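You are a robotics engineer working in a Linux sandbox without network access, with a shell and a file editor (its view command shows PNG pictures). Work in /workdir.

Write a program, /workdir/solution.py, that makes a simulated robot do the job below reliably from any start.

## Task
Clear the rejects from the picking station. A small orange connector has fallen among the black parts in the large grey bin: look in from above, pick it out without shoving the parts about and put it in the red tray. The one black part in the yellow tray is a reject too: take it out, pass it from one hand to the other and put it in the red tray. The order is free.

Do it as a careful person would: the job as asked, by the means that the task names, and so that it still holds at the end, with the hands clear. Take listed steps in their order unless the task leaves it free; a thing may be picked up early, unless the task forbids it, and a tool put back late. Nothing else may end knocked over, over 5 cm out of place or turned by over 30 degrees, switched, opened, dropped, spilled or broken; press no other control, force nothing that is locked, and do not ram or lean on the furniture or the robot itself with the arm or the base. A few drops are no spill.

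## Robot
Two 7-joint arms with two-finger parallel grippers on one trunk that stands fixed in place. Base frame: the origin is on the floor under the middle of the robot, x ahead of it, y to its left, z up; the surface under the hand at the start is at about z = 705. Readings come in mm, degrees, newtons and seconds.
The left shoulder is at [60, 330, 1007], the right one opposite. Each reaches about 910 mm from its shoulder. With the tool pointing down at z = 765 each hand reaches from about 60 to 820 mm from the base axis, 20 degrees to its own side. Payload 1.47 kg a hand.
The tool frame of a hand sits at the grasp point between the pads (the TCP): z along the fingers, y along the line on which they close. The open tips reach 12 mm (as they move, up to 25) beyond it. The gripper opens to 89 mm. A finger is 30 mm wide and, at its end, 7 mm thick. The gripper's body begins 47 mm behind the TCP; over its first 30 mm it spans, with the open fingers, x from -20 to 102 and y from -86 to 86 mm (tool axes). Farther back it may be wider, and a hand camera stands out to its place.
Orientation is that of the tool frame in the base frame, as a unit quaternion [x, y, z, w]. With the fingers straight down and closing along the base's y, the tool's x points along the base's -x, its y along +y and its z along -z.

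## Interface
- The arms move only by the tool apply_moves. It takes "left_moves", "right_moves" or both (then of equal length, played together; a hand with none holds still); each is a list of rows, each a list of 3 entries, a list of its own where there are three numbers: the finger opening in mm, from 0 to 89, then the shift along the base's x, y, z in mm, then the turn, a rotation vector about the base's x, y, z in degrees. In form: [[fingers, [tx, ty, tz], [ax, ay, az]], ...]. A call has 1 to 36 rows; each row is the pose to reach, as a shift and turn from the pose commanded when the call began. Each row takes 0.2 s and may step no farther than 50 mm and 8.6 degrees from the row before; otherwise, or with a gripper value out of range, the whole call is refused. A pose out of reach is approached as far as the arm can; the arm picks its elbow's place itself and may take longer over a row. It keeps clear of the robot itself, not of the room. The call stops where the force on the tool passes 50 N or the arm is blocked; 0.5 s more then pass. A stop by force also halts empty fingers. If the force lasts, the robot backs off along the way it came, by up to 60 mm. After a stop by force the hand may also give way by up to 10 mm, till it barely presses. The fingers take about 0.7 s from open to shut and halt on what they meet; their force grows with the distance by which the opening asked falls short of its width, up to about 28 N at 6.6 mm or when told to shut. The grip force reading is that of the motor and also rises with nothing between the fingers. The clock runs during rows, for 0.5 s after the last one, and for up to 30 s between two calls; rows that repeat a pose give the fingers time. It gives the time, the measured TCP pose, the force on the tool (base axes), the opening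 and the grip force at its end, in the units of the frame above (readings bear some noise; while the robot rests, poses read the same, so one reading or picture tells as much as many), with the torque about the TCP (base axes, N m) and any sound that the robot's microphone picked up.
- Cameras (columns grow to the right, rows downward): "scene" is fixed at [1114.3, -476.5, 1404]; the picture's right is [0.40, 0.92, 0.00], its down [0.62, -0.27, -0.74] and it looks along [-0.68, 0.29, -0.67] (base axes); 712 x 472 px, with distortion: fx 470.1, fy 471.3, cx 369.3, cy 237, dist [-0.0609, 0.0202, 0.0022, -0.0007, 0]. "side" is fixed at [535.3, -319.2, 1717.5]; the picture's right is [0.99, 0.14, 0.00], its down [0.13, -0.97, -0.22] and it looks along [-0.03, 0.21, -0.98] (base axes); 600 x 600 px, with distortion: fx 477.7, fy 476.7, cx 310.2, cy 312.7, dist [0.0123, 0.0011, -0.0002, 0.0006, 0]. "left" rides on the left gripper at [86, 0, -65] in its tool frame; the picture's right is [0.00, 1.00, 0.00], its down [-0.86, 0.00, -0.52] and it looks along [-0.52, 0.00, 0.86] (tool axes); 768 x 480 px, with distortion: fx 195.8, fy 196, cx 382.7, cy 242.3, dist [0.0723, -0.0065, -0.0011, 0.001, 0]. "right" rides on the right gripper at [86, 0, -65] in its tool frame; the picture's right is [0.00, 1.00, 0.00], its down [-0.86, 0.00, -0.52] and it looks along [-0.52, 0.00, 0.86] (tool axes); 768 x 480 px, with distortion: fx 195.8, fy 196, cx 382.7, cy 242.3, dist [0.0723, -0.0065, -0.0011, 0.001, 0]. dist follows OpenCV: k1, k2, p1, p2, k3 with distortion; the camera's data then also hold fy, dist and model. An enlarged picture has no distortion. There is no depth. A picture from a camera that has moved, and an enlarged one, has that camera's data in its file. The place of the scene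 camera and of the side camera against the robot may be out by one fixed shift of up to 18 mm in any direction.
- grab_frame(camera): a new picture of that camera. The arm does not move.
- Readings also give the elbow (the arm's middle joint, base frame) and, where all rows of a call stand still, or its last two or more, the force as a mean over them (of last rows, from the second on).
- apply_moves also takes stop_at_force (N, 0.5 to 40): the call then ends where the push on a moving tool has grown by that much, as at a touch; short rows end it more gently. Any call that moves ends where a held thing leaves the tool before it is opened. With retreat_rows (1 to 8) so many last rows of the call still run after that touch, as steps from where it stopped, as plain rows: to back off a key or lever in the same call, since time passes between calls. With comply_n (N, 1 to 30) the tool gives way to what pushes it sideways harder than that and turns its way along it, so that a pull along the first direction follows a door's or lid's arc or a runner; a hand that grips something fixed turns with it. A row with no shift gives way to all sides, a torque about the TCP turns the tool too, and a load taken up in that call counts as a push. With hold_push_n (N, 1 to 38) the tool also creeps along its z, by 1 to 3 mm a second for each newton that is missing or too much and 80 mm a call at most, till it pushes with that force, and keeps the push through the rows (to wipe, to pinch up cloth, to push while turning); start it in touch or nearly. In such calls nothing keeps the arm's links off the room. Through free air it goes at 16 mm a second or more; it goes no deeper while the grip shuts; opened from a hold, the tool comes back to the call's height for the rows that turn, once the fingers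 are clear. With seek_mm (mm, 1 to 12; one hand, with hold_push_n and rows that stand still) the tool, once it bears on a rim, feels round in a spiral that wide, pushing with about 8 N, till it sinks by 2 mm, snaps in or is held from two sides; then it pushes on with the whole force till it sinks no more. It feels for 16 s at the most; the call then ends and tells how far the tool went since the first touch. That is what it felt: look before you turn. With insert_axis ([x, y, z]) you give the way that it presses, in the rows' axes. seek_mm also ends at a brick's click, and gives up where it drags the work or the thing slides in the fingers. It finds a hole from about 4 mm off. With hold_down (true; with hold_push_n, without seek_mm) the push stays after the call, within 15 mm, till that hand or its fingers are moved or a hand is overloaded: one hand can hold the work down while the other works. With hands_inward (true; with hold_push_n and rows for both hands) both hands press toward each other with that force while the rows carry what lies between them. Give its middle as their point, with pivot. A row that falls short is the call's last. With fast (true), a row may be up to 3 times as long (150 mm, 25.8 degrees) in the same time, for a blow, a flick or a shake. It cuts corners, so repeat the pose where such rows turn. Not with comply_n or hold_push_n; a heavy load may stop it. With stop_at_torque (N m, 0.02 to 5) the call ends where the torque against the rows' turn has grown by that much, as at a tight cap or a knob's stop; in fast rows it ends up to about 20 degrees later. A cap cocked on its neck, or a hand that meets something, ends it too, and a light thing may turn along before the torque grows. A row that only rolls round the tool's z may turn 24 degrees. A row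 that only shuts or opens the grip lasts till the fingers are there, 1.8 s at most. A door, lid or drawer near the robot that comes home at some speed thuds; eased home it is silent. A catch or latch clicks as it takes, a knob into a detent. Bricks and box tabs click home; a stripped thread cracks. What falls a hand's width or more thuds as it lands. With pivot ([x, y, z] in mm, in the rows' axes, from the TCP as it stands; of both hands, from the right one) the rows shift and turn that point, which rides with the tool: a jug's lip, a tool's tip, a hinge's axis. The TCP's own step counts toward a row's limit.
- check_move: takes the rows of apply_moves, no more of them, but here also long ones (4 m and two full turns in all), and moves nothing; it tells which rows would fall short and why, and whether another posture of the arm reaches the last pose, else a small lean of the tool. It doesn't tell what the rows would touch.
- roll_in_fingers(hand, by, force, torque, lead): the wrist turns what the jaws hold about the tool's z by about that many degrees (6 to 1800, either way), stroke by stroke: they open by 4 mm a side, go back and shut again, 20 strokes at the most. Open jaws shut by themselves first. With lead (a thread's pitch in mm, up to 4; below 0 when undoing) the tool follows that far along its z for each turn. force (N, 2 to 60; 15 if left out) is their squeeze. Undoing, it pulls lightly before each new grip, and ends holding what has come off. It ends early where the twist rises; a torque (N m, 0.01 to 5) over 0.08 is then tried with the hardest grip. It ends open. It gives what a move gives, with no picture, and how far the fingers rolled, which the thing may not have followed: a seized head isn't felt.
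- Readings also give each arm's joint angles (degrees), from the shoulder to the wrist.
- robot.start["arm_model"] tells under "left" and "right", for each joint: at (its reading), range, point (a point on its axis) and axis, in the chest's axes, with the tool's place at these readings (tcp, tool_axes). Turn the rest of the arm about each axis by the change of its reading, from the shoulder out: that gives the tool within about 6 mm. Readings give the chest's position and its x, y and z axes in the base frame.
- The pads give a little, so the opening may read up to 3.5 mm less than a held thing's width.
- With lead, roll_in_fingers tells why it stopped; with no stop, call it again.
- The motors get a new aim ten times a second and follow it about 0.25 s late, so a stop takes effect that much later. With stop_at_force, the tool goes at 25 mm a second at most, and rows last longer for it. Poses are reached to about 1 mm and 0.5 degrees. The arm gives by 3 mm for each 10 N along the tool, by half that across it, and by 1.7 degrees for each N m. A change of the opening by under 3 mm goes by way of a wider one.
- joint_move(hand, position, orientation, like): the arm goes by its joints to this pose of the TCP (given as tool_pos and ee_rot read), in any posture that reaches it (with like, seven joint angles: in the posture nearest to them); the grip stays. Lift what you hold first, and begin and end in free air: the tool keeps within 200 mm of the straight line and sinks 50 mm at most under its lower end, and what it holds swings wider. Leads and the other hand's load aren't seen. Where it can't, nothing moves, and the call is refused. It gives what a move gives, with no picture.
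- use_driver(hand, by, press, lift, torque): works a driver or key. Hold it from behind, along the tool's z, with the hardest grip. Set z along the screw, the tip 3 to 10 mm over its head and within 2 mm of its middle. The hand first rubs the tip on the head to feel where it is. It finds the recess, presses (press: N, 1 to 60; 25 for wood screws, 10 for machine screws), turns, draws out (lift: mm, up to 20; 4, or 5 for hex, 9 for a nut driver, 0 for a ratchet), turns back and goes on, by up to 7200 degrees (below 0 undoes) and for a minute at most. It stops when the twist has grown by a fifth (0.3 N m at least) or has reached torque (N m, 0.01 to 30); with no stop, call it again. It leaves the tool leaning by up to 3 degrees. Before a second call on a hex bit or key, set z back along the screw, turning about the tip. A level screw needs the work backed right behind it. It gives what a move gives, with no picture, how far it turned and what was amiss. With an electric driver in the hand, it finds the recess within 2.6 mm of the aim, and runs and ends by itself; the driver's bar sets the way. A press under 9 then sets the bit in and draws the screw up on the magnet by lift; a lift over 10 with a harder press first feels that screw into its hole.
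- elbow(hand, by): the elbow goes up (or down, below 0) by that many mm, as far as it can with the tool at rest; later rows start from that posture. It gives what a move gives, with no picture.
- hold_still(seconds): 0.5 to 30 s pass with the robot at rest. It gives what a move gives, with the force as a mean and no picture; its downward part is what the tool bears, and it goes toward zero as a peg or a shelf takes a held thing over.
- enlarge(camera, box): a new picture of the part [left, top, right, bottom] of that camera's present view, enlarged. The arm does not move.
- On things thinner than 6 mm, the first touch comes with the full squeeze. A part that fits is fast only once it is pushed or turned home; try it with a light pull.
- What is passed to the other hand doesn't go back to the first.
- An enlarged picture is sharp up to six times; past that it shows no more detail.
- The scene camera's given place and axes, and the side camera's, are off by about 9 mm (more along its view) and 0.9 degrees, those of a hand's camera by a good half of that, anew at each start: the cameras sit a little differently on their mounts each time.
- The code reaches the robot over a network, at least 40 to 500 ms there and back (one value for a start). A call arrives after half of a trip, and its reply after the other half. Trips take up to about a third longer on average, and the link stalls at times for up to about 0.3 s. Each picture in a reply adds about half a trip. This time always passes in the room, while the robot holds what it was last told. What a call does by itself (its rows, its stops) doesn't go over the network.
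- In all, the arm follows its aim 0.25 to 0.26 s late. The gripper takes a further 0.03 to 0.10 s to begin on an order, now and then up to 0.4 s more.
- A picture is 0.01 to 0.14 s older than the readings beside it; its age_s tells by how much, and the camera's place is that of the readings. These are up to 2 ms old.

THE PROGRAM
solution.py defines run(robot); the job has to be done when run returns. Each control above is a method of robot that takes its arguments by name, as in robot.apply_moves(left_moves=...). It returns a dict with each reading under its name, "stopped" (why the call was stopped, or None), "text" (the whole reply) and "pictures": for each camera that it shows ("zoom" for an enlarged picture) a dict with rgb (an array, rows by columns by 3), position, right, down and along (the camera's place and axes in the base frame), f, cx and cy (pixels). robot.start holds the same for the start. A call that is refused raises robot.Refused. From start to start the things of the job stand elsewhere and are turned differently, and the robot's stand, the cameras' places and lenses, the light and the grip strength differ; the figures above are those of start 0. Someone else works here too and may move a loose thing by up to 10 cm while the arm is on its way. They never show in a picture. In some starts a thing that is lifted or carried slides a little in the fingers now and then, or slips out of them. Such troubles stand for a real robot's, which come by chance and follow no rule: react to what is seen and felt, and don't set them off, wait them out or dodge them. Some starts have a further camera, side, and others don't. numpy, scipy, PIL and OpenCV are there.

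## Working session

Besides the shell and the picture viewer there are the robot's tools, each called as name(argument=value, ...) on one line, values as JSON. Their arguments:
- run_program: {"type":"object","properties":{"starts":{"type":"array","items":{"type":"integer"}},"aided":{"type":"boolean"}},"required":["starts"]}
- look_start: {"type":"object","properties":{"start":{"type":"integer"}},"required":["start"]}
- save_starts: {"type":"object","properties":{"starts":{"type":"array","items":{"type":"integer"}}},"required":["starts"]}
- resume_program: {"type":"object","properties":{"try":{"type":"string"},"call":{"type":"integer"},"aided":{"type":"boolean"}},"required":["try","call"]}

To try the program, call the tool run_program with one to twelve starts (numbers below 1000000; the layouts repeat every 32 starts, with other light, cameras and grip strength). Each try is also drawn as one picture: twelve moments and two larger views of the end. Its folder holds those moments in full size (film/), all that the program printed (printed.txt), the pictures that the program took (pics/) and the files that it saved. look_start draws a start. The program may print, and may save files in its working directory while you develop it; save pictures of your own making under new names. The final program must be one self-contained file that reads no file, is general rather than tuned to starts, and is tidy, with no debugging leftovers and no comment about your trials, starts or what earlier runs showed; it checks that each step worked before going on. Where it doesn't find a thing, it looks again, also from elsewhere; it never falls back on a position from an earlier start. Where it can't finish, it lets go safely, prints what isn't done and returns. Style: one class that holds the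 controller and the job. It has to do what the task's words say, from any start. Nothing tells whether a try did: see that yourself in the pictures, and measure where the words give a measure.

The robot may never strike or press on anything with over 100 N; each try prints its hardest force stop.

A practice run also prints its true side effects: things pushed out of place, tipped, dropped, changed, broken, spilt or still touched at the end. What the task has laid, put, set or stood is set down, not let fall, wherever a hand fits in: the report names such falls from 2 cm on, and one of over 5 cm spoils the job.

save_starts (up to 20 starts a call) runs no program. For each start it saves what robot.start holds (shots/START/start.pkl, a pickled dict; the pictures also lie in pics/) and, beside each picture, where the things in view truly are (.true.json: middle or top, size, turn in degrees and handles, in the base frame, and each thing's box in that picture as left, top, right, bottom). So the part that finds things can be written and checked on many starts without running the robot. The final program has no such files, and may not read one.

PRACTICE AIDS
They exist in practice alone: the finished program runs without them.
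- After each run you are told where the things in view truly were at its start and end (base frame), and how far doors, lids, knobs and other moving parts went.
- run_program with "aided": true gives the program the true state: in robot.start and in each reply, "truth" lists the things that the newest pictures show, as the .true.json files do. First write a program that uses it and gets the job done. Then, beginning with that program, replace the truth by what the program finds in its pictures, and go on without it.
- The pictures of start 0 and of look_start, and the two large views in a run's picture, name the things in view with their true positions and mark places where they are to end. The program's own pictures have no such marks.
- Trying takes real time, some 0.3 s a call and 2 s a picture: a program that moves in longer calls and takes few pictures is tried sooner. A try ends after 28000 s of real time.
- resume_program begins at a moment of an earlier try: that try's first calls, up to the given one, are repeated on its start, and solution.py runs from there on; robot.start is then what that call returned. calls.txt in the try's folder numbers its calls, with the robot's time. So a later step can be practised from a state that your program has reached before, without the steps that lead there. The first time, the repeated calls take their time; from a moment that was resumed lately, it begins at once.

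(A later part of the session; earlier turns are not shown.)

```bash
cd /workdir && sed -n 380,720p solution.py
```

```text
    def mask_hand(self, view):
        """Mark the pixels behind the camera's own fingers and what they hold as not clear."""
        half, tip = self.width(view.camera) / 2, self.tip(self.width(view.camera))
        pieces = [self.grid((-21, 21), (-55, 55), (-64, -45))]
        for sign in (-1, 1):
            pieces += [self.grid((-16, 16), sign * np.array([half - 1, half + 9]), (tip + 1, -40)),
                       self.grid((-10, 10), sign * np.array([half, half + 14]), (tip - 8, -40)),
                       self.grid((-18, 18), sign * np.array([half - 3, half + 45]), (tip - 42, -64))]
        load = self.held[view.camera]
        if load:
            pieces.append(self.apply(load.pose, self.bulk(load.kind)[:, :3] * 1.3))
        for piece in pieces:
            cv2.fillConvexPoly(view.clear, self.outline(view, self.apply(view.tool, piece)), 0)

    def snap(self, camera):
        return self.call("grab_frame", camera=camera)["pictures"][camera]

    def look(self, camera):
        return self.develop(camera, self.snap(camera))

    @staticmethod
    def project(view, points):
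        local = (points - view.place) @ view.axes.T
        return view.centre + view.f * local[..., :2] / np.maximum(local[..., 2:], 1)

    def outline(self, view, points):
        return cv2.convexHull(np.round(self.project(view, points)).astype(np.int32))

    @staticmethod
    def at_height(view, pixels, height):
        """Where the rays of these pixels meet a level plane."""
        pixels = np.atleast_2d(pixels)
        rays = np.c_[(pixels - view.centre) / view.f, np.ones(len(pixels))] @ view.axes
        return view.place + rays * ((height - view.place[2]) / np.minimum(rays[:, 2:], -1e-3))

    @staticmethod
    def sample(image, pixels, outside=np.nan):
        return map_coordinates(image, [pixels[..., 1], pixels[..., 0]], order=1, cval=outside, output=float)

    def calibrate(self, hand, pictures):
        """Find how the hand camera sits on its mount from the outline of the open fingers."""
        edges = [((11, 44.5, 11.5), (-11, 44.5, 11.5), Z, 12), ((-14.5, 44.5, 7.5), (-14.5, 44.5, -24), -X, 16),
                 ((14.5, 51.5, 8.5), (14.5, 51.5, -24), Y, 16), ((14.5, 47, 11), (14.5, 50, 11), Z, 4)]
        self.mount[hand] = np.zeros(3)
        views = [self.develop(hand, picture) for picture in pictures]
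        eye = SimpleNamespace(place=CAMERA_PLACE, axes=CAMERA_AXES, f=views[0].f, centre=views[0].centre)
        points, normals = [], []
        for (a, b, outward, count), mirror in itertools.product(edges, np.array([[1, 1, 1], [1, -1, 1]])):
            first, last, beside = self.project(eye, np.array([a, b, a + outward]) * mirror)
            normal = self.unit((last - first)[::-1] * [1, -1])
            points += list(np.linspace(a, b, count) * mirror)
            normals += [normal * np.sign(normal @ (beside - first))] * count
        points, normals = np.array(points), np.array(normals)
        images = [np.log(view.value + 0.03) for view in views]

        def contrast(shifts, spread):
            pixels = self.project(eye, points - (shifts @ CAMERA_AXES)[..., None, :])
            steps = [self.sample(image, pixels + spread * normals, 0) - self.sample(image, pixels - spread * normals, 0)
                     for image in images]
            return np.tanh(2.5 * np.array(steps)).mean(axis=(0, -1))

        shifts = self.grid(range(-14, 15), range(-14, 15), range(-28, 29, 2))
        best = shifts[contrast(shifts, 4).argmax()]
        result = minimize(lambda shift: -contrast(shift, 2), best, method="Nelder-Mead",
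                          options={"initial_simplex": best + np.r_[[np.zeros(3)], np.eye(3)], "xatol": 0.05})
        self.mount[hand] = result.x
        return -result.fun > 0.3

    # ---------------------------------------------------------------- finding things

    def find_bin(self, view):
        """Fit the bright bands of the bin's rim to a view from above; give the score and the pose."""
        across, along = np.linspace(40 - BIN_HALF, BIN_HALF - 40, 24), np.linspace(25, 95, 8)
        pairs = [[self.grid((inward,), across, (BIN_HEIGHT,)) for inward in pair] for pair in ((0, -11), (0, 11))]
        for side, pair in itertools.product((-1, 1), ((0, -11), (0, 15), (27, 15), (27, 40))):
            pairs.append([self.grid(along, (side * (BIN_HALF - inward),), (BIN_HEIGHT,)) for inward in pair])
        rim, image = np.concatenate(pairs, axis=1), np.where(view.clear, np.log(view.value + 0.03), np.nan)

        def contrast(places, yaw):
            points = self.apply(self.pose(turn=yaw * Z), rim)[:, None] + places[:, None]
            bright, dark = self.sample(image, self.project(view, points))
            return np.nan_to_num(np.tanh(3 * (bright - dark))).mean(1)

        places = self.grid(range(600, 800, 4), range(-520, -60, 4), (TABLE,))
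        scores = {yaw: contrast(places, yaw) for yaw in range(-8, 9, 2)}
        yaw = max(scores, key=lambda key: scores[key].max())
        best = np.r_[places[scores[yaw].argmax(), :2], yaw]
        result = minimize(lambda x: -contrast(np.array([[*x[:2], TABLE]]), x[2])[0], best, method="Nelder-Mead",
                          options={"initial_simplex": best + np.r_[[np.zeros(3)], np.diag([3, 3, 1])], "xatol": 0.1})
        return -result.fun, self.pose([*result.x[:2], TABLE], result.x[2] * Z)

    @staticmethod
    def colour_mask(view, colour):
        low, high = HUES[colour]
        return (view.hue > low) & (view.hue < high) & (view.saturation > 0.36) & (view.value > 0.12)

    def black_blobs(self, view):
        """The outlines of black things, sharpest first. As they shine a little, each is cut at several shades."""
        in_trays = np.zeros(view.clear.shape, bool)
        for colour, darkest_shade in (("yellow", 0.38), ("red", 0.2)):
            for blob in self.blobs(view, self.colour_mask(view, colour), 4000):
                hull = cv2.fillConvexPoly(np.zeros_like(view.clear), cv2.convexHull(blob), 1)
                dark = view.value < darkest_shade * np.median(view.value[hull > 0])
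                in_trays |= (cv2.erode(hull, np.ones((7, 7))) > 0) & (dark | (view.saturation < 0.3))
        shade = view.value / np.median(view.value[(view.saturation < 0.3) & (view.clear > 0)])
        colourless = (view.saturation < 0.45) | (view.value < 0.08)
        slope = np.hypot(*np.gradient(cv2.GaussianBlur(shade, (0, 0), 2)))

        def sharpness(blob):
            corners = cv2.convexHull(blob)[:, 0]
            lengths = np.linalg.norm(np.roll(corners, -1, axis=0) - corners, axis=1)
            sides = np.linspace(corners, np.roll(corners, -1, axis=0), 8)
            return np.average(self.sample(slope, sides, 0).mean(0), weights=lengths)

        masks = [in_trays | colourless & (shade < limit) for limit in (0.3, 0.42, 0.55, 0.7)]
        return sorted((blob for mask in masks for blob in self.blobs(view, mask, 200)), key=sharpness, reverse=True)

    @staticmethod
    def blobs(view, mask, least_area):
        """The outlines of the mask's patches, largest first."""
        mask = cv2.morphologyEx(mask.astype(np.uint8) & view.clear, cv2.MORPH_OPEN, np.ones((3, 3)))
        outlines = cv2.findContours(mask, cv2.RETR_EXTERNAL, cv2.CHAIN_APPROX_NONE)[0]
        return sorted((o for o in outlines if cv2.contourArea(o) > least_area), key=cv2.contourArea, reverse=True)

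    def rim_pixels(self, view, blob):
        """The pixels of a patch's outline that lie on its convex hull and touch nothing that may hide it."""
        pixels = blob[::max(len(blob) // 150, 1), 0].astype(float)
        on_hull = self.beyond(cv2.convexHull(blob)[:, 0].astype(float), pixels) > -2
        free = self.sample(cv2.erode(view.clear, np.ones((9, 9))), pixels, 0) > 0.5
        return pixels[on_hull & free]

    @staticmethod
    def sides(corners, pixels):
        """The outward normals of the corners' convex hull, and how far each pixel lies beyond each side."""
        hull = corners[cv2.convexHull(corners.astype(np.float32), returnPoints=False)[:, 0]]
        normals = (np.roll(hull, -1, axis=0) - hull)[:, ::-1] * [1, -1]
        normals /= np.maximum(np.linalg.norm(normals, axis=1, keepdims=True), 1e-9)
        return normals, pixels @ normals.T - (hull * normals).sum(1)

    def beyond(self, corners, pixels):
        return self.sides(corners, pixels)[1].max(1)

    def sharpen(self, view, pixels):
        """Move an outline in to where the colour is half as strong as just inside; it bleeds into dark ground."""
        normals, distances = self.sides(pixels, pixels)
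        inward, depths = -normals[distances.argmax(1)], np.arange(-2, 14, 0.25)
        colour = self.sample(view.saturation * view.value, pixels[:, None] + depths[:, None] * inward[:, None], 0)
        risen = (colour[:, :-20] >= 0.5 * colour[:, 20:]) & (colour[:, 20:] > 0.25 * colour.max())
        return pixels + depths[risen.argmax(1), None] * inward

    def misfit(self, kind, pose, sightings):
        """The distances in mm between the outlines seen and those of the thing at this pose."""
        points = self.apply(pose, self.shapes[kind])
        return np.concatenate([(self.beyond(self.project(view, points), pixels) + 0.5)
                               * ((pose[:3, 3] - view.place) @ view.axes[2]) / view.f for view, pixels in sightings])

    def fit(self, kind, guess, sightings, slack):
        """Fit a pose to outlines. slack is the expected error of the guess: shift, then turn."""
        def moved(change):
            pose = self.pose(turn=change[3:]) @ guess
            pose[:3, 3] = guess[:3, 3] + change[:3]
            return pose

        slack, change = np.array(slack, float), np.zeros(6)
        for scale in (3.0, 0.7):
            def residuals(x):
                errors = self.misfit(kind, moved(x * slack), sightings)
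                return np.r_[np.sign(errors) * scale * np.sqrt(np.log1p((errors / scale) ** 2)), 2 * x]
            change = least_squares(residuals, change, max_nfev=25).x
        pose = moved(change * slack)
        return pose, np.minimum(np.abs(self.misfit(kind, pose, sightings)), 5).mean()

    def find_tray(self, colour, view):
        """Update the tray's pose from a view; tell whether it was seen well enough."""
        for blob in self.blobs(view, self.colour_mask(view, colour), 1500)[:3]:
            flat = self.at_height(view, blob[:, 0], TABLE + 0.7 * TRAY_HEIGHT)[:, :2].astype(np.float32)
            middle, size, yaw = cv2.minAreaRect(flat)
            pixels = self.rim_pixels(view, blob)
            if min(size) < 90 or max(size) > 280 or len(pixels) < 40:
                continue
            guess = self.pose([*middle, TABLE], (yaw + 90 * (size[1] > size[0])) * Z)
            pose, error = self.fit(colour, guess, [(view, pixels)], (40, 40, 0.3, 0.01, 0.01, 30))
            if error < 2.2:
                self.trays[colour] = pose
                return True
        return False

    def tray_in_place(self, colour, view):
        """Tell whether as much of the tray as a close view shows agrees with its known pose."""
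        blobs = self.blobs(view, self.colour_mask(view, colour), 1500)
        pixels = self.rim_pixels(view, blobs[0]) if blobs else ()
        if len(pixels) < 10:
            return bool(blobs)
        error = np.percentile(np.abs(self.misfit(colour, self.trays[colour], [(view, pixels)])), 65)
        return error < 11

    def candidates(self, kind, view, near, radius):
        """Places and outlines of patches that may be the thing, within a radius of a point, nearest first.

        Black parts in the bin or in the blue tray are never the reject.
        """
        part, found = kind == "part", []
        narrowest, shortest, longest, fullness = (41, 45, 95, 0.7) if part else (15, 30, 110, 0.3)
        for blob in self.black_blobs(view) if part else self.blobs(view, self.colour_mask(view, kind), 200):
            in_bin = any(self.in_bin(self.at_height(view, blob[:, 0].mean(0), TABLE + height)[0])
                         for height in (HEAP[2], BIN_HEIGHT))
            height = TABLE + (HEAP[2] if in_bin else 25)
            middle, size, _ = cv2.minAreaRect(self.at_height(view, blob[:, 0], height)[:, :2].astype(np.float32))
            place, pixels = np.array([*middle, height]), self.rim_pixels(view, blob)
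            if not (in_bin or self.on_table(place)) or part and (in_bin or self.tray_under(place) == "blue"):
                continue
            sized = min(size) > narrowest and shortest < max(size) < longest and len(pixels) > 20
            full = cv2.contourArea(blob) > fullness * cv2.contourArea(cv2.convexHull(blob))
            new = all(np.linalg.norm(place - other) > 30 for other, _ in found)
            if sized and full and new and np.linalg.norm(middle - near[:2]) < radius:
                found.append((place, pixels if part else self.sharpen(view, pixels)))
        return sorted(found, key=lambda item: np.linalg.norm((item[0] - near)[:2]))

    def estimate(self, kind, sightings):
        """The pose of the connector or the part from its outlines in two or more views."""
        matrix, vector = np.zeros((3, 3)), np.zeros(3)
        for view, pixels in sightings:
            ray = self.unit(self.at_height(view, cv2.minAreaRect(pixels.astype(np.float32))[0], 0)[0] - view.place)
            matrix += np.eye(3) - np.outer(ray, ray)
            vector += (np.eye(3) - np.outer(ray, ray)) @ view.place
        middle = np.linalg.solve(matrix, vector)
        if kind == "connector":
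            flat = self.at_height(*sightings[-1], middle[2])[:, :2].astype(np.float32)
            _, size, yaw = cv2.minAreaRect(flat)
            heading = self.pose(middle, (yaw + 90 * (size[1] > size[0])) * Z)
            guesses = [heading @ self.pose(turn=turn) for turn in ((0, 0, 0), (35, 0, 0), (0, 40, 0), (0, -40, 0))]
        else:
            yaws = {0: (0, 90), 70: range(0, 360, 60), 160: range(0, 360, 90)}
            guesses = [self.pose(middle, yaw * Z) @ self.pose(turn=tilt * X) for tilt in yaws for yaw in yaws[tilt]]
        fits = []
        for guess in guesses:
            fits.append(self.fit(kind, guess, sightings, (30, 30, 30, 40, 40, 40)))
            if fits[-1][1] < 0.3:
                break
        return min(fits, key=lambda item: item[1])

    def viewpoints(self, hand, point, height, offsets=(0,)):
        """Clear tool poses side by side from which the hand camera has a point in plain view."""
        if self.in_bin(point):
            return [self.over_bin(point, 2 * offset) for offset in offsets]
        homeward = self.unit((PARK[hand][0] - point) * [1, 1, 0])
        shifts = [*self.grid((0, -40, -80, -130), (0, -50, -100), (0,)), 60 * homeward, 130 * homeward]
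        options = []
        for yaw, shift in itertools.product(range(-180, 180, 30), shifts):
            frame = self.pose([*point[:2], TABLE + height - 65] + shift, yaw * Z)
            tools = [frame @ self.aimed([-50, offset, 0], -Z, X) for offset in offsets]
            _, down, along = CAMERA_AXES @ (self.apply(np.linalg.inv(tools[0]), point) - CAMERA_PLACE)
            off_centre = max(-down / along - 0.65, down / along - 0.25, 0)
            options.append((max(30 - self.clearance(hand, tools, OPEN), 0) + self.strain(hand, tools[0])
                            + 40 * off_centre + np.linalg.norm(shift) / 15
                            + self.gap(tools[0], self.tool(hand))[1] / 25, tools))
        return min(options, key=lambda item: item[0])[1]

    def look_from(self, hand, tool):
        self.travel(hand, tool)
        if not self.held[hand] and self.opening[hand] != OPEN:
            self.grip(hand, OPEN)
        return self.look(hand)

    def search_places(self):
        """Points that cover the table in front of the bin."""
        return list(self.apply(self.bin, self.grid((-300, -150), (0, 220, -220), (25,))))

    def see_tray(self, hand, colour):
        """Look at a tray where it was, else all over the table, and give the view of it."""
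        known = [self.trays[colour][:3, 3]] if colour in self.trays else []
        for place in known + self.search_places():
            tool = self.viewpoints(hand, place, 260)[0]
            if self.clearance(hand, [tool], OPEN) < 10:
                continue
            view = self.look_from(hand, tool)
            if not self.find_tray(colour, view):
                continue
            if np.linalg.norm((self.trays[colour][:3, 3] - place)[:2]) > 60:
                view = self.look_from(hand, self.viewpoints(hand, self.trays[colour][:3, 3], 260)[0])
                self.find_tray(colour, view)
            return view
        raise RuntimeError(f"the {colour} tray was not found")

    def measure(self, hand, kind, near):
        """The thing near a point, from three views: its pose and outlines, or None if it is not there."""
        sightings, tools = [], self.viewpoints(hand, near, 210, (-50, 50, 0))
        if self.clearance(hand, tools, OPEN) < 10:
            return None
        for tool in tools:
            view = self.look_from(hand, tool)
            found = self.candidates(kind, view, near, 130)
            sightings += [(view, pixels) for _, pixels in found[:1]]
        if len(sightings) < 2:
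            return None
        for colour in self.trays:
            if np.linalg.norm((self.trays[colour][:3, 3] - near)[:2]) < 170:
                self.find_tray(colour, sightings[-1][0])
        pose, error = self.estimate(kind, sightings)
        if error > 2 or not 0 < pose[2, 3] - TABLE < (BIN_HEIGHT if self.in_bin(pose[:3, 3]) else 70):
            return None
        self.last_seen[kind] = pose[:3, 3]
        return SimpleNamespace(kind=kind, pose=pose, sightings=sightings)

    def search(self, kind):
        """Look all over the table, and in the bin for the connector; yield the places where the thing may lie."""
        near, found = self.last_seen[kind], []
        places = self.search_places() + [self.apply(self.bin, HEAP)] * (kind == "connector")
        for place in sorted(places, key=lambda place: np.linalg.norm((place - near)[:2])):
            tool = self.viewpoints("right", place, 330)[0]
            if self.clearance("right", [tool], OPEN) < 10:
                continue
            self.park("left")
            for spot, _ in self.candidates(kind, self.look_from("right", tool), place, 330):
                if all(np.linalg.norm(spot - other) > 40 for other in found):
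                    found.append(spot)
                    yield spot

    def locate(self, kind):
        """Measure the thing where it was last seen, or else search for it; give the hand to take it, and the thing.

        The left hand takes the part, unless that has been passed already or lies beyond its reach.
        """
        for spot in itertools.chain([self.last_seen[kind]], self.search(kind)):
            stretch = self.posture("left", self.aimed([*spot[:2], TABLE + 30], -Z, X)).stretch
            in_reach = stretch < MAX_REACH - 10 or self.tray_under(spot) == "yellow"
            hand = "left" if kind == "part" and not self.passed and in_reach else "right"
            self.park(OTHER[hand])
            thing = self.measure(hand, kind, spot)
            if thing:
                return hand, thing
        raise RuntimeError(f"the {kind} was not found")

    def litter(self, view, colour):
        """Points of whatever lies in a tray."""
        x, y = self.shapes[colour].max(0)[:2] - 8
        points = self.apply(self.trays[colour], self.grid(np.arange(-x, x + 1, 4), np.arange(-y, y + 1, 4), (22,)))
        low, high = HUES[colour]
        bare = (view.hue > low) & (view.hue < high) & (view.saturation > 0.25) & (view.value > 0.05)
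        other = cv2.morphologyEx((~bare).astype(np.uint8) & view.clear, cv2.MORPH_OPEN, np.ones((11, 11)))
```

```bash
cd /workdir && sed -n 720,1040p solution.py
```

```text
        other = cv2.morphologyEx((~bare).astype(np.uint8) & view.clear, cv2.MORPH_OPEN, np.ones((11, 11)))
        points = points[self.sample(other, self.project(view, points), 0) > 0.5]
        return np.concatenate([points + rise * Z for rise in (-12, 0, 12)]) if len(points) > 20 else points[:0]

    def rib_direction(self, part):
        """The direction of an upright part's rib: the one along which the longest edges run."""
        patch = self.grid(np.linspace(-20, 20, 21), np.arange(-10, 10.1, 0.5), (9,))

        def edges(yaw):
            points = self.apply(self.pose(part.pose[:3, 3], yaw * Z), patch)
            shades = [self.sample(view.value, self.project(view, points), 0) for view, _ in part.sightings]
            return np.abs(np.median(np.diff(np.sqrt(shades).reshape(len(shades), 21, -1)), axis=1)).sum()

        return self.pose(turn=max(range(0, 180, 3), key=edges) * Z)[:3, 0]

    # ---------------------------------------------------------------- picking, passing, placing

    def connector_grasps(self, connector):
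        """Ways to grip the orange body across, as (tool pose, width, finger margins, cost).

        Toward its higher end it stands clearer of what lies round it.
        """
        middle, length = connector.pose[:3, 3], connector.pose[:3, 0]
        for outward, sideways in itertools.product((-12, 0, 10, 18, 22, 25, 28, 32, 38), range(-24, 25, 6)):
            along = self.unit(np.r_[np.tan(np.radians([outward, sideways])), -1])
            flank = min(connector.pose[:3, 1:3].T, key=lambda axis: abs(axis @ along))
            across, skew, slant = self.unit(flank - along * (flank @ along)), abs(flank @ along), abs(length @ along)
            for sign, shift in itertools.product((-1, 1), (-8, 0, 8)):
                depth = 12 - 12 * slant - self.tip(CONNECTOR_WIDTH)
                tool = self.aimed(middle + shift * length + depth * along, along, sign * np.cross(across, along))
                rise = shift * np.clip(length[2], -0.3, 0.3)
                cost = 12 * skew + 14 * abs(across[2]) + 8 * slant + abs(shift) / 8 - 2 * rise
                yield tool, CONNECTOR_WIDTH + 22 * skew, (4.5,), cost

    def part_grasps(self, part):
        """Ways to grip the flange across, nearly along the part's axis; by a tray's wall, its rib or its ends."""
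        middle, axis = part.pose[:3, 3], part.pose[:3, 2]
        lying = abs(axis[2]) < 0.8
        if lying:
            bearing = np.degrees(np.arctan2(axis[1], axis[0]))
            headings, leans = (bearing - 90, bearing + 90), range(-50, 51, 10)
        else:
            headings, leans = range(-180, 180, 10), (0, -20, 20)
        for heading, lean, depth in itertools.product(headings, leans, (22, 16)):
            across = self.pose(turn=heading * Z)[:3, 0]
            along = self.pose(turn=lean * across)[:3, :3] @ -Z
            tool = self.aimed(middle + (depth - self.tip(FLANGE_WIDTH)) * along, along, np.cross(across, along))
            cost = 12 * (1 - abs(axis @ along)) + 10 * abs(axis @ across) + (22 - depth) / 2
            yield tool, FLANGE_WIDTH, (12, 8, 5) if lying else (8, 5, 3), cost + (0 if lying else abs(lean) / 3)
        if not self.tray_under(middle):
            return
        for sign in (-1, 1):
            if lying:
                place = middle - 6 * axis + (self.tip(PART_LENGTH) - 8) * Z
                yield self.aimed(place, -Z, sign * np.cross(axis, Z)), PART_LENGTH, (8, 5), 22
            elif axis[2] > 0.9:
                place = middle + (3 + self.tip(RIB_WIDTH)) * Z
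                yield self.aimed(place, -Z, sign * self.rib_direction(part)), RIB_WIDTH, (8,), 15

    def plan_grasp(self, hand, thing):
        """The best grasp: the tool pose, the way in, the thing's width there and the opening on the way."""
        middle = thing.pose[:3, 3]
        colour = self.tray_under(middle)
        litter = self.litter(thing.sightings[-1][0], colour) if colour else np.zeros((0, 3))
        own = self.apply(thing.pose, self.bulk(thing.kind)[:, :3])
        litter = litter[self.beyond(own[:, :2], litter[:, :2]) > 14]
        options = []
        for tool, width, margins, cost in (self.part_grasps if thing.kind == "part" else self.connector_grasps)(thing):
            way = -self.unit(Z - tool[:3, 1] * tool[2, 1])
            tips = self.apply(tool, self.grid((-15, 15), (-width / 2 - 7, width / 2 + 7), (self.tip(width),)))
            tool = self.pose(way * max(TABLE + TRAY_FLOOR * bool(colour) + 2 - tips[:, 2].min(), 0) / way[2]) @ tool
            cost += self.strain(hand, tool) + self.gap(tool, self.tool(hand))[1] / 60
            cost += 5 * sum(max(np.divide(self.gap(tool, other), (10, 12))) < 1 for other in self.failed_grasps)
            if options and cost > min(option.cost for option in options):
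                continue
            shut = self.clearance(hand, [tool], width, litter)
            for margin in margins:
                tools = [self.pose(-back * way) @ tool for back in (0, 15, HOVER)]
                room = min(shut, self.clearance(hand, tools, width + 2 * margin, litter))
                options.append(SimpleNamespace(
                    tool=tool, way=way, width=width, opening=width + 2 * margin, room=room,
                    cost=cost + 2 * max(6 - room, 0) + max(15 - room, 0) / 5 + 1.5 * (margins[0] - margin)))
        grasp = min(options, key=lambda option: option.cost)
        if grasp.room < -2:
            raise RuntimeError(f"the {hand} hand has no room to grip the {thing.kind}")
        return grasp

    def correction(self, hand, thing):
        """Look again from close by: check that the thing is still there, and give the shift across the view."""
        view, middle = self.look(hand), thing.pose[:3, 3]
        found = self.candidates(thing.kind, view, middle, 130)
        if not found:
            raise RuntimeError(f"the {thing.kind} is gone")
        close = [(view, found[0][1])]
        if np.median(np.abs(self.misfit(thing.kind, thing.pose, close))) > 4:
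            self.last_seen[thing.kind] = found[0][0]
            raise RuntimeError(f"the {thing.kind} has moved")
        shift = self.fit(thing.kind, thing.pose, close, (4, 4, 4, 0.1, 0.1, 0.1))[0][:3, 3] - middle
        ray = self.unit(middle - view.place)
        return self.pose(shift - ray * (shift @ ray))

    def take(self, hand, kind, pose, width):
        """Shut the fingers on a thing and check that it is between them."""
        felt = self.grip(hand, SHUT)
        if not 0.55 * width < felt < width + 8:
            self.grip(hand, max(felt, width) + 10)
            self.move(hand, self.tool(hand) @ self.pose(-HOVER * Z), 10)
            raise RuntimeError(f"the {hand} hand missed the {kind}")
        self.held[hand] = SimpleNamespace(kind=kind, pose=np.linalg.inv(self.tool(hand)) @ pose, width=felt)

    def release(self, hand):
        """Open the fingers a little round the load and lift them clear."""
        self.held[hand] = None
        self.grip(hand, self.width(hand) + 12)
        self.move(hand, self.pose(70 * Z) @ self.tool(hand), 10)

    def pick(self, kind):
        """Find the thing, feel the way down round it, grip it and lift it."""
        hand, thing = self.locate(kind)
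        grasp = self.plan_grasp(hand, thing)
        self.opening[hand] = grasp.opening
        self.travel(hand, self.pose(-HOVER * grasp.way) @ grasp.tool)
        shift = self.correction(hand, thing)
        tool = shift @ grasp.tool
        self.failed_grasps.append(tool)
        if self.move(hand, self.pose(-36 * grasp.way) @ tool, 8, touch=4) or self.move(hand, tool, 3, touch=3):
            short = self.gap(self.tool(hand), tool)[0]
            self.move(hand, self.pose(-(HOVER if short > 11 else 2) * grasp.way) @ self.tool(hand), 10)
            if short > 11:
                raise RuntimeError(f"the fingers met something beside the {kind}")
        self.take(hand, kind, shift @ thing.pose, grasp.width)
        self.failed_grasps.pop()
        if kind == "part" and grasp.width < FLANGE_WIDTH:
            self.draw_off_wall(hand)
        else:
            self.move(hand, self.pose(-HOVER * grasp.way) @ self.tool(hand), 10)

    def draw_off_wall(self, hand):
        """Move a part held by its rib or ends toward the tray's middle, where the fingers fit round its flange."""
        start = self.tool(hand)
        inward = 35 * self.unit((self.trays[self.tray_under(start[:3, 3])] - start)[:3, 3] * [1, 1, 0])
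        self.move(hand, self.pose(4 * Z) @ start)
        self.move(hand, self.pose(4 * Z + inward) @ start, 5, touch=4)
        self.move(hand, self.pose(-5 * Z) @ self.tool(hand), 2, touch=2.5)
        self.release(hand)

    def plan_hand_over(self):
        """Poses of the giving and the taking hand: face to face, the fingers crossed round the flange."""
        load = self.held["left"]
        axis = load.pose[:3, 2] * np.sign(load.pose[2, 2])
        tilt = np.clip(np.degrees(np.arctan2(axis[0], axis[2])), -30, 30)
        facing = self.pose(load.pose[:3, 3], tilt * Y) @ self.aimed([0, 0, 0], -Z, Y)
        body = self.apply(np.linalg.inv(facing) @ load.pose, self.shapes["part"])[:, 1]
        facing = facing @ self.pose([0, (body.min() + body.max()) / 2, -1])
        options = []
        for x, share in itertools.product((390, 350, 430), (0, 0.5, 1)):
            giver = self.aimed([x, -40, TABLE + 160], -Y, [0.906, 0, -0.423]) @ self.pose(turn=-share * tilt * Y)
            taker = giver @ facing
            taker = taker @ self.pose(turn=180 * Z * (taker[2, 0] < 0))
            room = min(self.clearance("left", [giver, giver @ self.pose(-90 * Z)], OPEN),
                       self.clearance("right", [taker, taker @ self.pose(-80 * Z)], OPEN))
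            options.append((max(20 - room, 0) + abs(x - 390) / 40 + abs(share - 0.5), giver, facing))
        return *min(options, key=lambda item: item[0])[1:], np.ptp(body)

    def hand_over(self):
        """Pass the part from the left hand to the right."""
        giver, facing, width = self.plan_hand_over()
        self.travel("left", giver)
        taker = self.tool("left") @ facing
        taker = taker @ self.pose(turn=180 * Z * (taker[2, 0] < 0))
        self.opening["right"] = OPEN
        self.travel("right", taker @ self.pose(-80 * Z))
        try:
            if self.move("right", taker, 5, touch=5) and self.gap(self.tool("right"), taker)[0] > 6:
                raise RuntimeError("the right hand met something before it was round the part")
            self.take("right", "part", self.tool("left") @ self.held["left"].pose, width)
        except RuntimeError:
            self.move("right", taker @ self.pose(-80 * Z), 15)
            raise
        self.held["left"] = None
        self.grip("left", OPEN)
        self.passed = self.width("right") > width / 2
        self.move("left", giver @ self.pose(-90 * Z), 15)

    def plan_place(self, hand, colour, litter):
        """The tool pose that sets the load on a tray's floor with the most room round it, and that room.

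        The first reject goes to one side of the red tray, so that the opposite side is free and easy to reach.
        """
        load, tray = self.held[hand], self.trays[colour]
        level = self.aimed([0, 0, 0], -Z, X)
        if load.kind == "connector":
            length = load.pose[:3, 0] * np.sign(load.pose[0, 0])
            level = level @ self.pose(turn=np.clip(np.degrees(np.arcsin(length[2])), -40, 40) * Y)
        half = load.width / 2 + 7
        body = self.apply(level @ load.pose, self.shapes[load.kind])
        tips = self.apply(level, self.grid((-15, 15), (-half, half), (self.tip(load.width),)))
        foot = np.r_[(body.min(0) + body.max(0))[:2] / 2, min(body[:, 2].min(), tips[:, 2].min())]
        spots, first = self.grid(*[(-35, -30, -20, 0, 20, 30, 35)] * 2), colour == "red" and not len(litter)
        options = []
        for spot in spots[np.abs(spots).max(1) >= 35] if first else spots:
            opposite = self.aimed(self.apply(tray, [*-spot, TRAY_HEIGHT]), -Z, X)
            next_strain = self.strain(hand, opposite) if first else 0
            for yaw in range(0, 360, 45):
                tool = tray @ self.pose([*spot, TRAY_FLOOR], yaw * Z) @ self.pose(-foot) @ level
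                room = self.clearance(hand, [tool], load.width + 12, litter)
                options.append((self.strain(hand, tool) + next_strain + 2 * max(8 - room, 0) + max(18 - room, 0) / 2
                                + self.gap(tool, self.tool(hand))[1] / 60, tool, room))
        _, tool, room = min(options, key=lambda item: item[0])
        if room < -4:
            raise RuntimeError(f"there is no room in the {colour} tray")
        return tool, room

    def place(self, hand, colour):
        """Lower the load into a tray till it bears on the floor; a load that has slid gets there early."""
        self.park(OTHER[hand])
        tool, room = self.plan_place(hand, colour, self.litter(self.see_tray(hand, colour), colour))
        hover = self.pose((HOVER + 10) * Z) @ tool
        self.travel(hand, hover)
        if not self.tray_in_place(colour, self.look(hand)):
            raise RuntimeError(f"the {colour} tray has moved")
        if not self.move(hand, self.pose(30 * Z) @ tool, 5, touch=3):
            self.move(hand, self.pose(-8 * Z) @ tool, 2, touch=2.5)
        early = self.tool(hand)[2, 3] - tool[2, 3]
        if early > (29 if room > 7 else 15):
            self.move(hand, hover, 10)
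            raise RuntimeError(f"the {hand} hand met something above the {colour} tray's floor")
        self.release(hand)

    def let_go(self):
        """Set down whatever is still held, by touch, right below the hand."""
        for hand in self.held:
            if self.held[hand]:
                below = self.tool(hand)
                below[2, 3] = TABLE
                self.move(hand, below, 4, touch=3)
                self.release(hand)

    # ---------------------------------------------------------------- the job

    def survey(self):
        """Calibrate both hand cameras, and find the bin, the trays and about where the rejects lie."""
        pictures = {hand: [self.robot.start["pictures"][hand]] for hand in PARK}
        left = self.tool("left")
        for tool in (self.pose(min(380 - left[0, 3], 0) * X) @ left, self.aimed(PARK["left"][0], -Z, PARK["left"][1])):
            self.move("left", tool)
            pictures["left"].append(self.snap("left"))
        fits = []
        for y in (-320, -250, -390):
            for tool in (self.aimed([450, y, 1060], -Z, X), self.aimed([560, y, 1060], [0.5, 0, -0.866], X)):
                self.move("right", tool)
                pictures["right"].append(self.snap("right"))
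            calibrated = [self.calibrate(hand, pictures[hand]) for hand in PARK]
            over_table, over_rim = (self.develop("right", picture) for picture in pictures["right"][-2:])
            fits.append(self.find_bin(over_rim))
            if fits[-1][0] > 0.78 and all(calibrated):
                break
        score, pose = max(fits, key=lambda fit: fit[0])
        if score < 0.5:
            raise RuntimeError("the bin was not found")
        self.bin = pose
        views = [over_table] + [self.develop(hand, pictures[hand][0]) for hand in PARK]
        for colour in ("blue", "yellow", "red"):
            if not any(self.find_tray(colour, view) for view in views) and colour != "blue":
                self.see_tray("right", colour)
        self.last_seen["part"] = self.apply(self.trays["yellow"], 30 * Z)
        heap = self.apply(self.bin, HEAP)
        found = self.candidates("connector", over_rim, heap, BIN_HALF)
        self.last_seen["connector"] = found[0][0] if found else heap

    def deliver(self, kind):
        """Set a reject down in the red tray, then look which of those brought so far lie in it."""
        self.place("right", "red")
        view, middle = self.see_tray("right", "red"), self.trays["red"][:3, 3]
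        self.delivered = [reject for reject in self.delivered + [kind] if any(
            self.tray_under(place) == "red" for place, _ in self.candidates(reject, view, middle, 120))]
        if kind not in self.delivered:
            raise RuntimeError(f"the {kind} does not lie in the red tray")

    def clear(self, kind):
        """Bring a reject to the red tray. Each round takes the step that is due, also after trouble."""
        for _ in range(ROUNDS):
            if kind in self.delivered:
                return
            load = self.held["right"]
            if load and (load.kind == "connector" or self.passed):
                self.attempt(self.deliver, load.kind)
            elif load:
                self.attempt(self.place, "right", "yellow")
            elif not self.held["left"]:
                self.attempt(self.pick, kind)
            elif not self.attempt(self.hand_over) and self.held["left"]:
                self.attempt(self.place, "left", "yellow")
        self.attempt(self.let_go, times=2)

    def attempt(self, step, *arguments, times=1):
        """Try a step till it works, so many times at the most, and tell whether it did."""
        for _ in range(times):
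            try:
                step(*arguments)
                return True
            except (RuntimeError, ValueError, cv2.error) as trouble:
                print(f"Trouble: {trouble}.")
        return False

    def run(self):
        """Do the job. The second pass takes up whatever the first left undone."""
        if self.attempt(self.survey, times=2):
            for kind in REJECTS * 2:
                self.clear(kind)
            for hand in PARK:
                self.attempt(self.park, hand, times=2)
        for kind in REJECTS:
            print(f"The {kind} lies in the red tray." if kind in self.delivered
                  else f"Not done: the {kind} has not been set down in the red tray.")


def run(robot):
    RejectClearer(robot).run()
```

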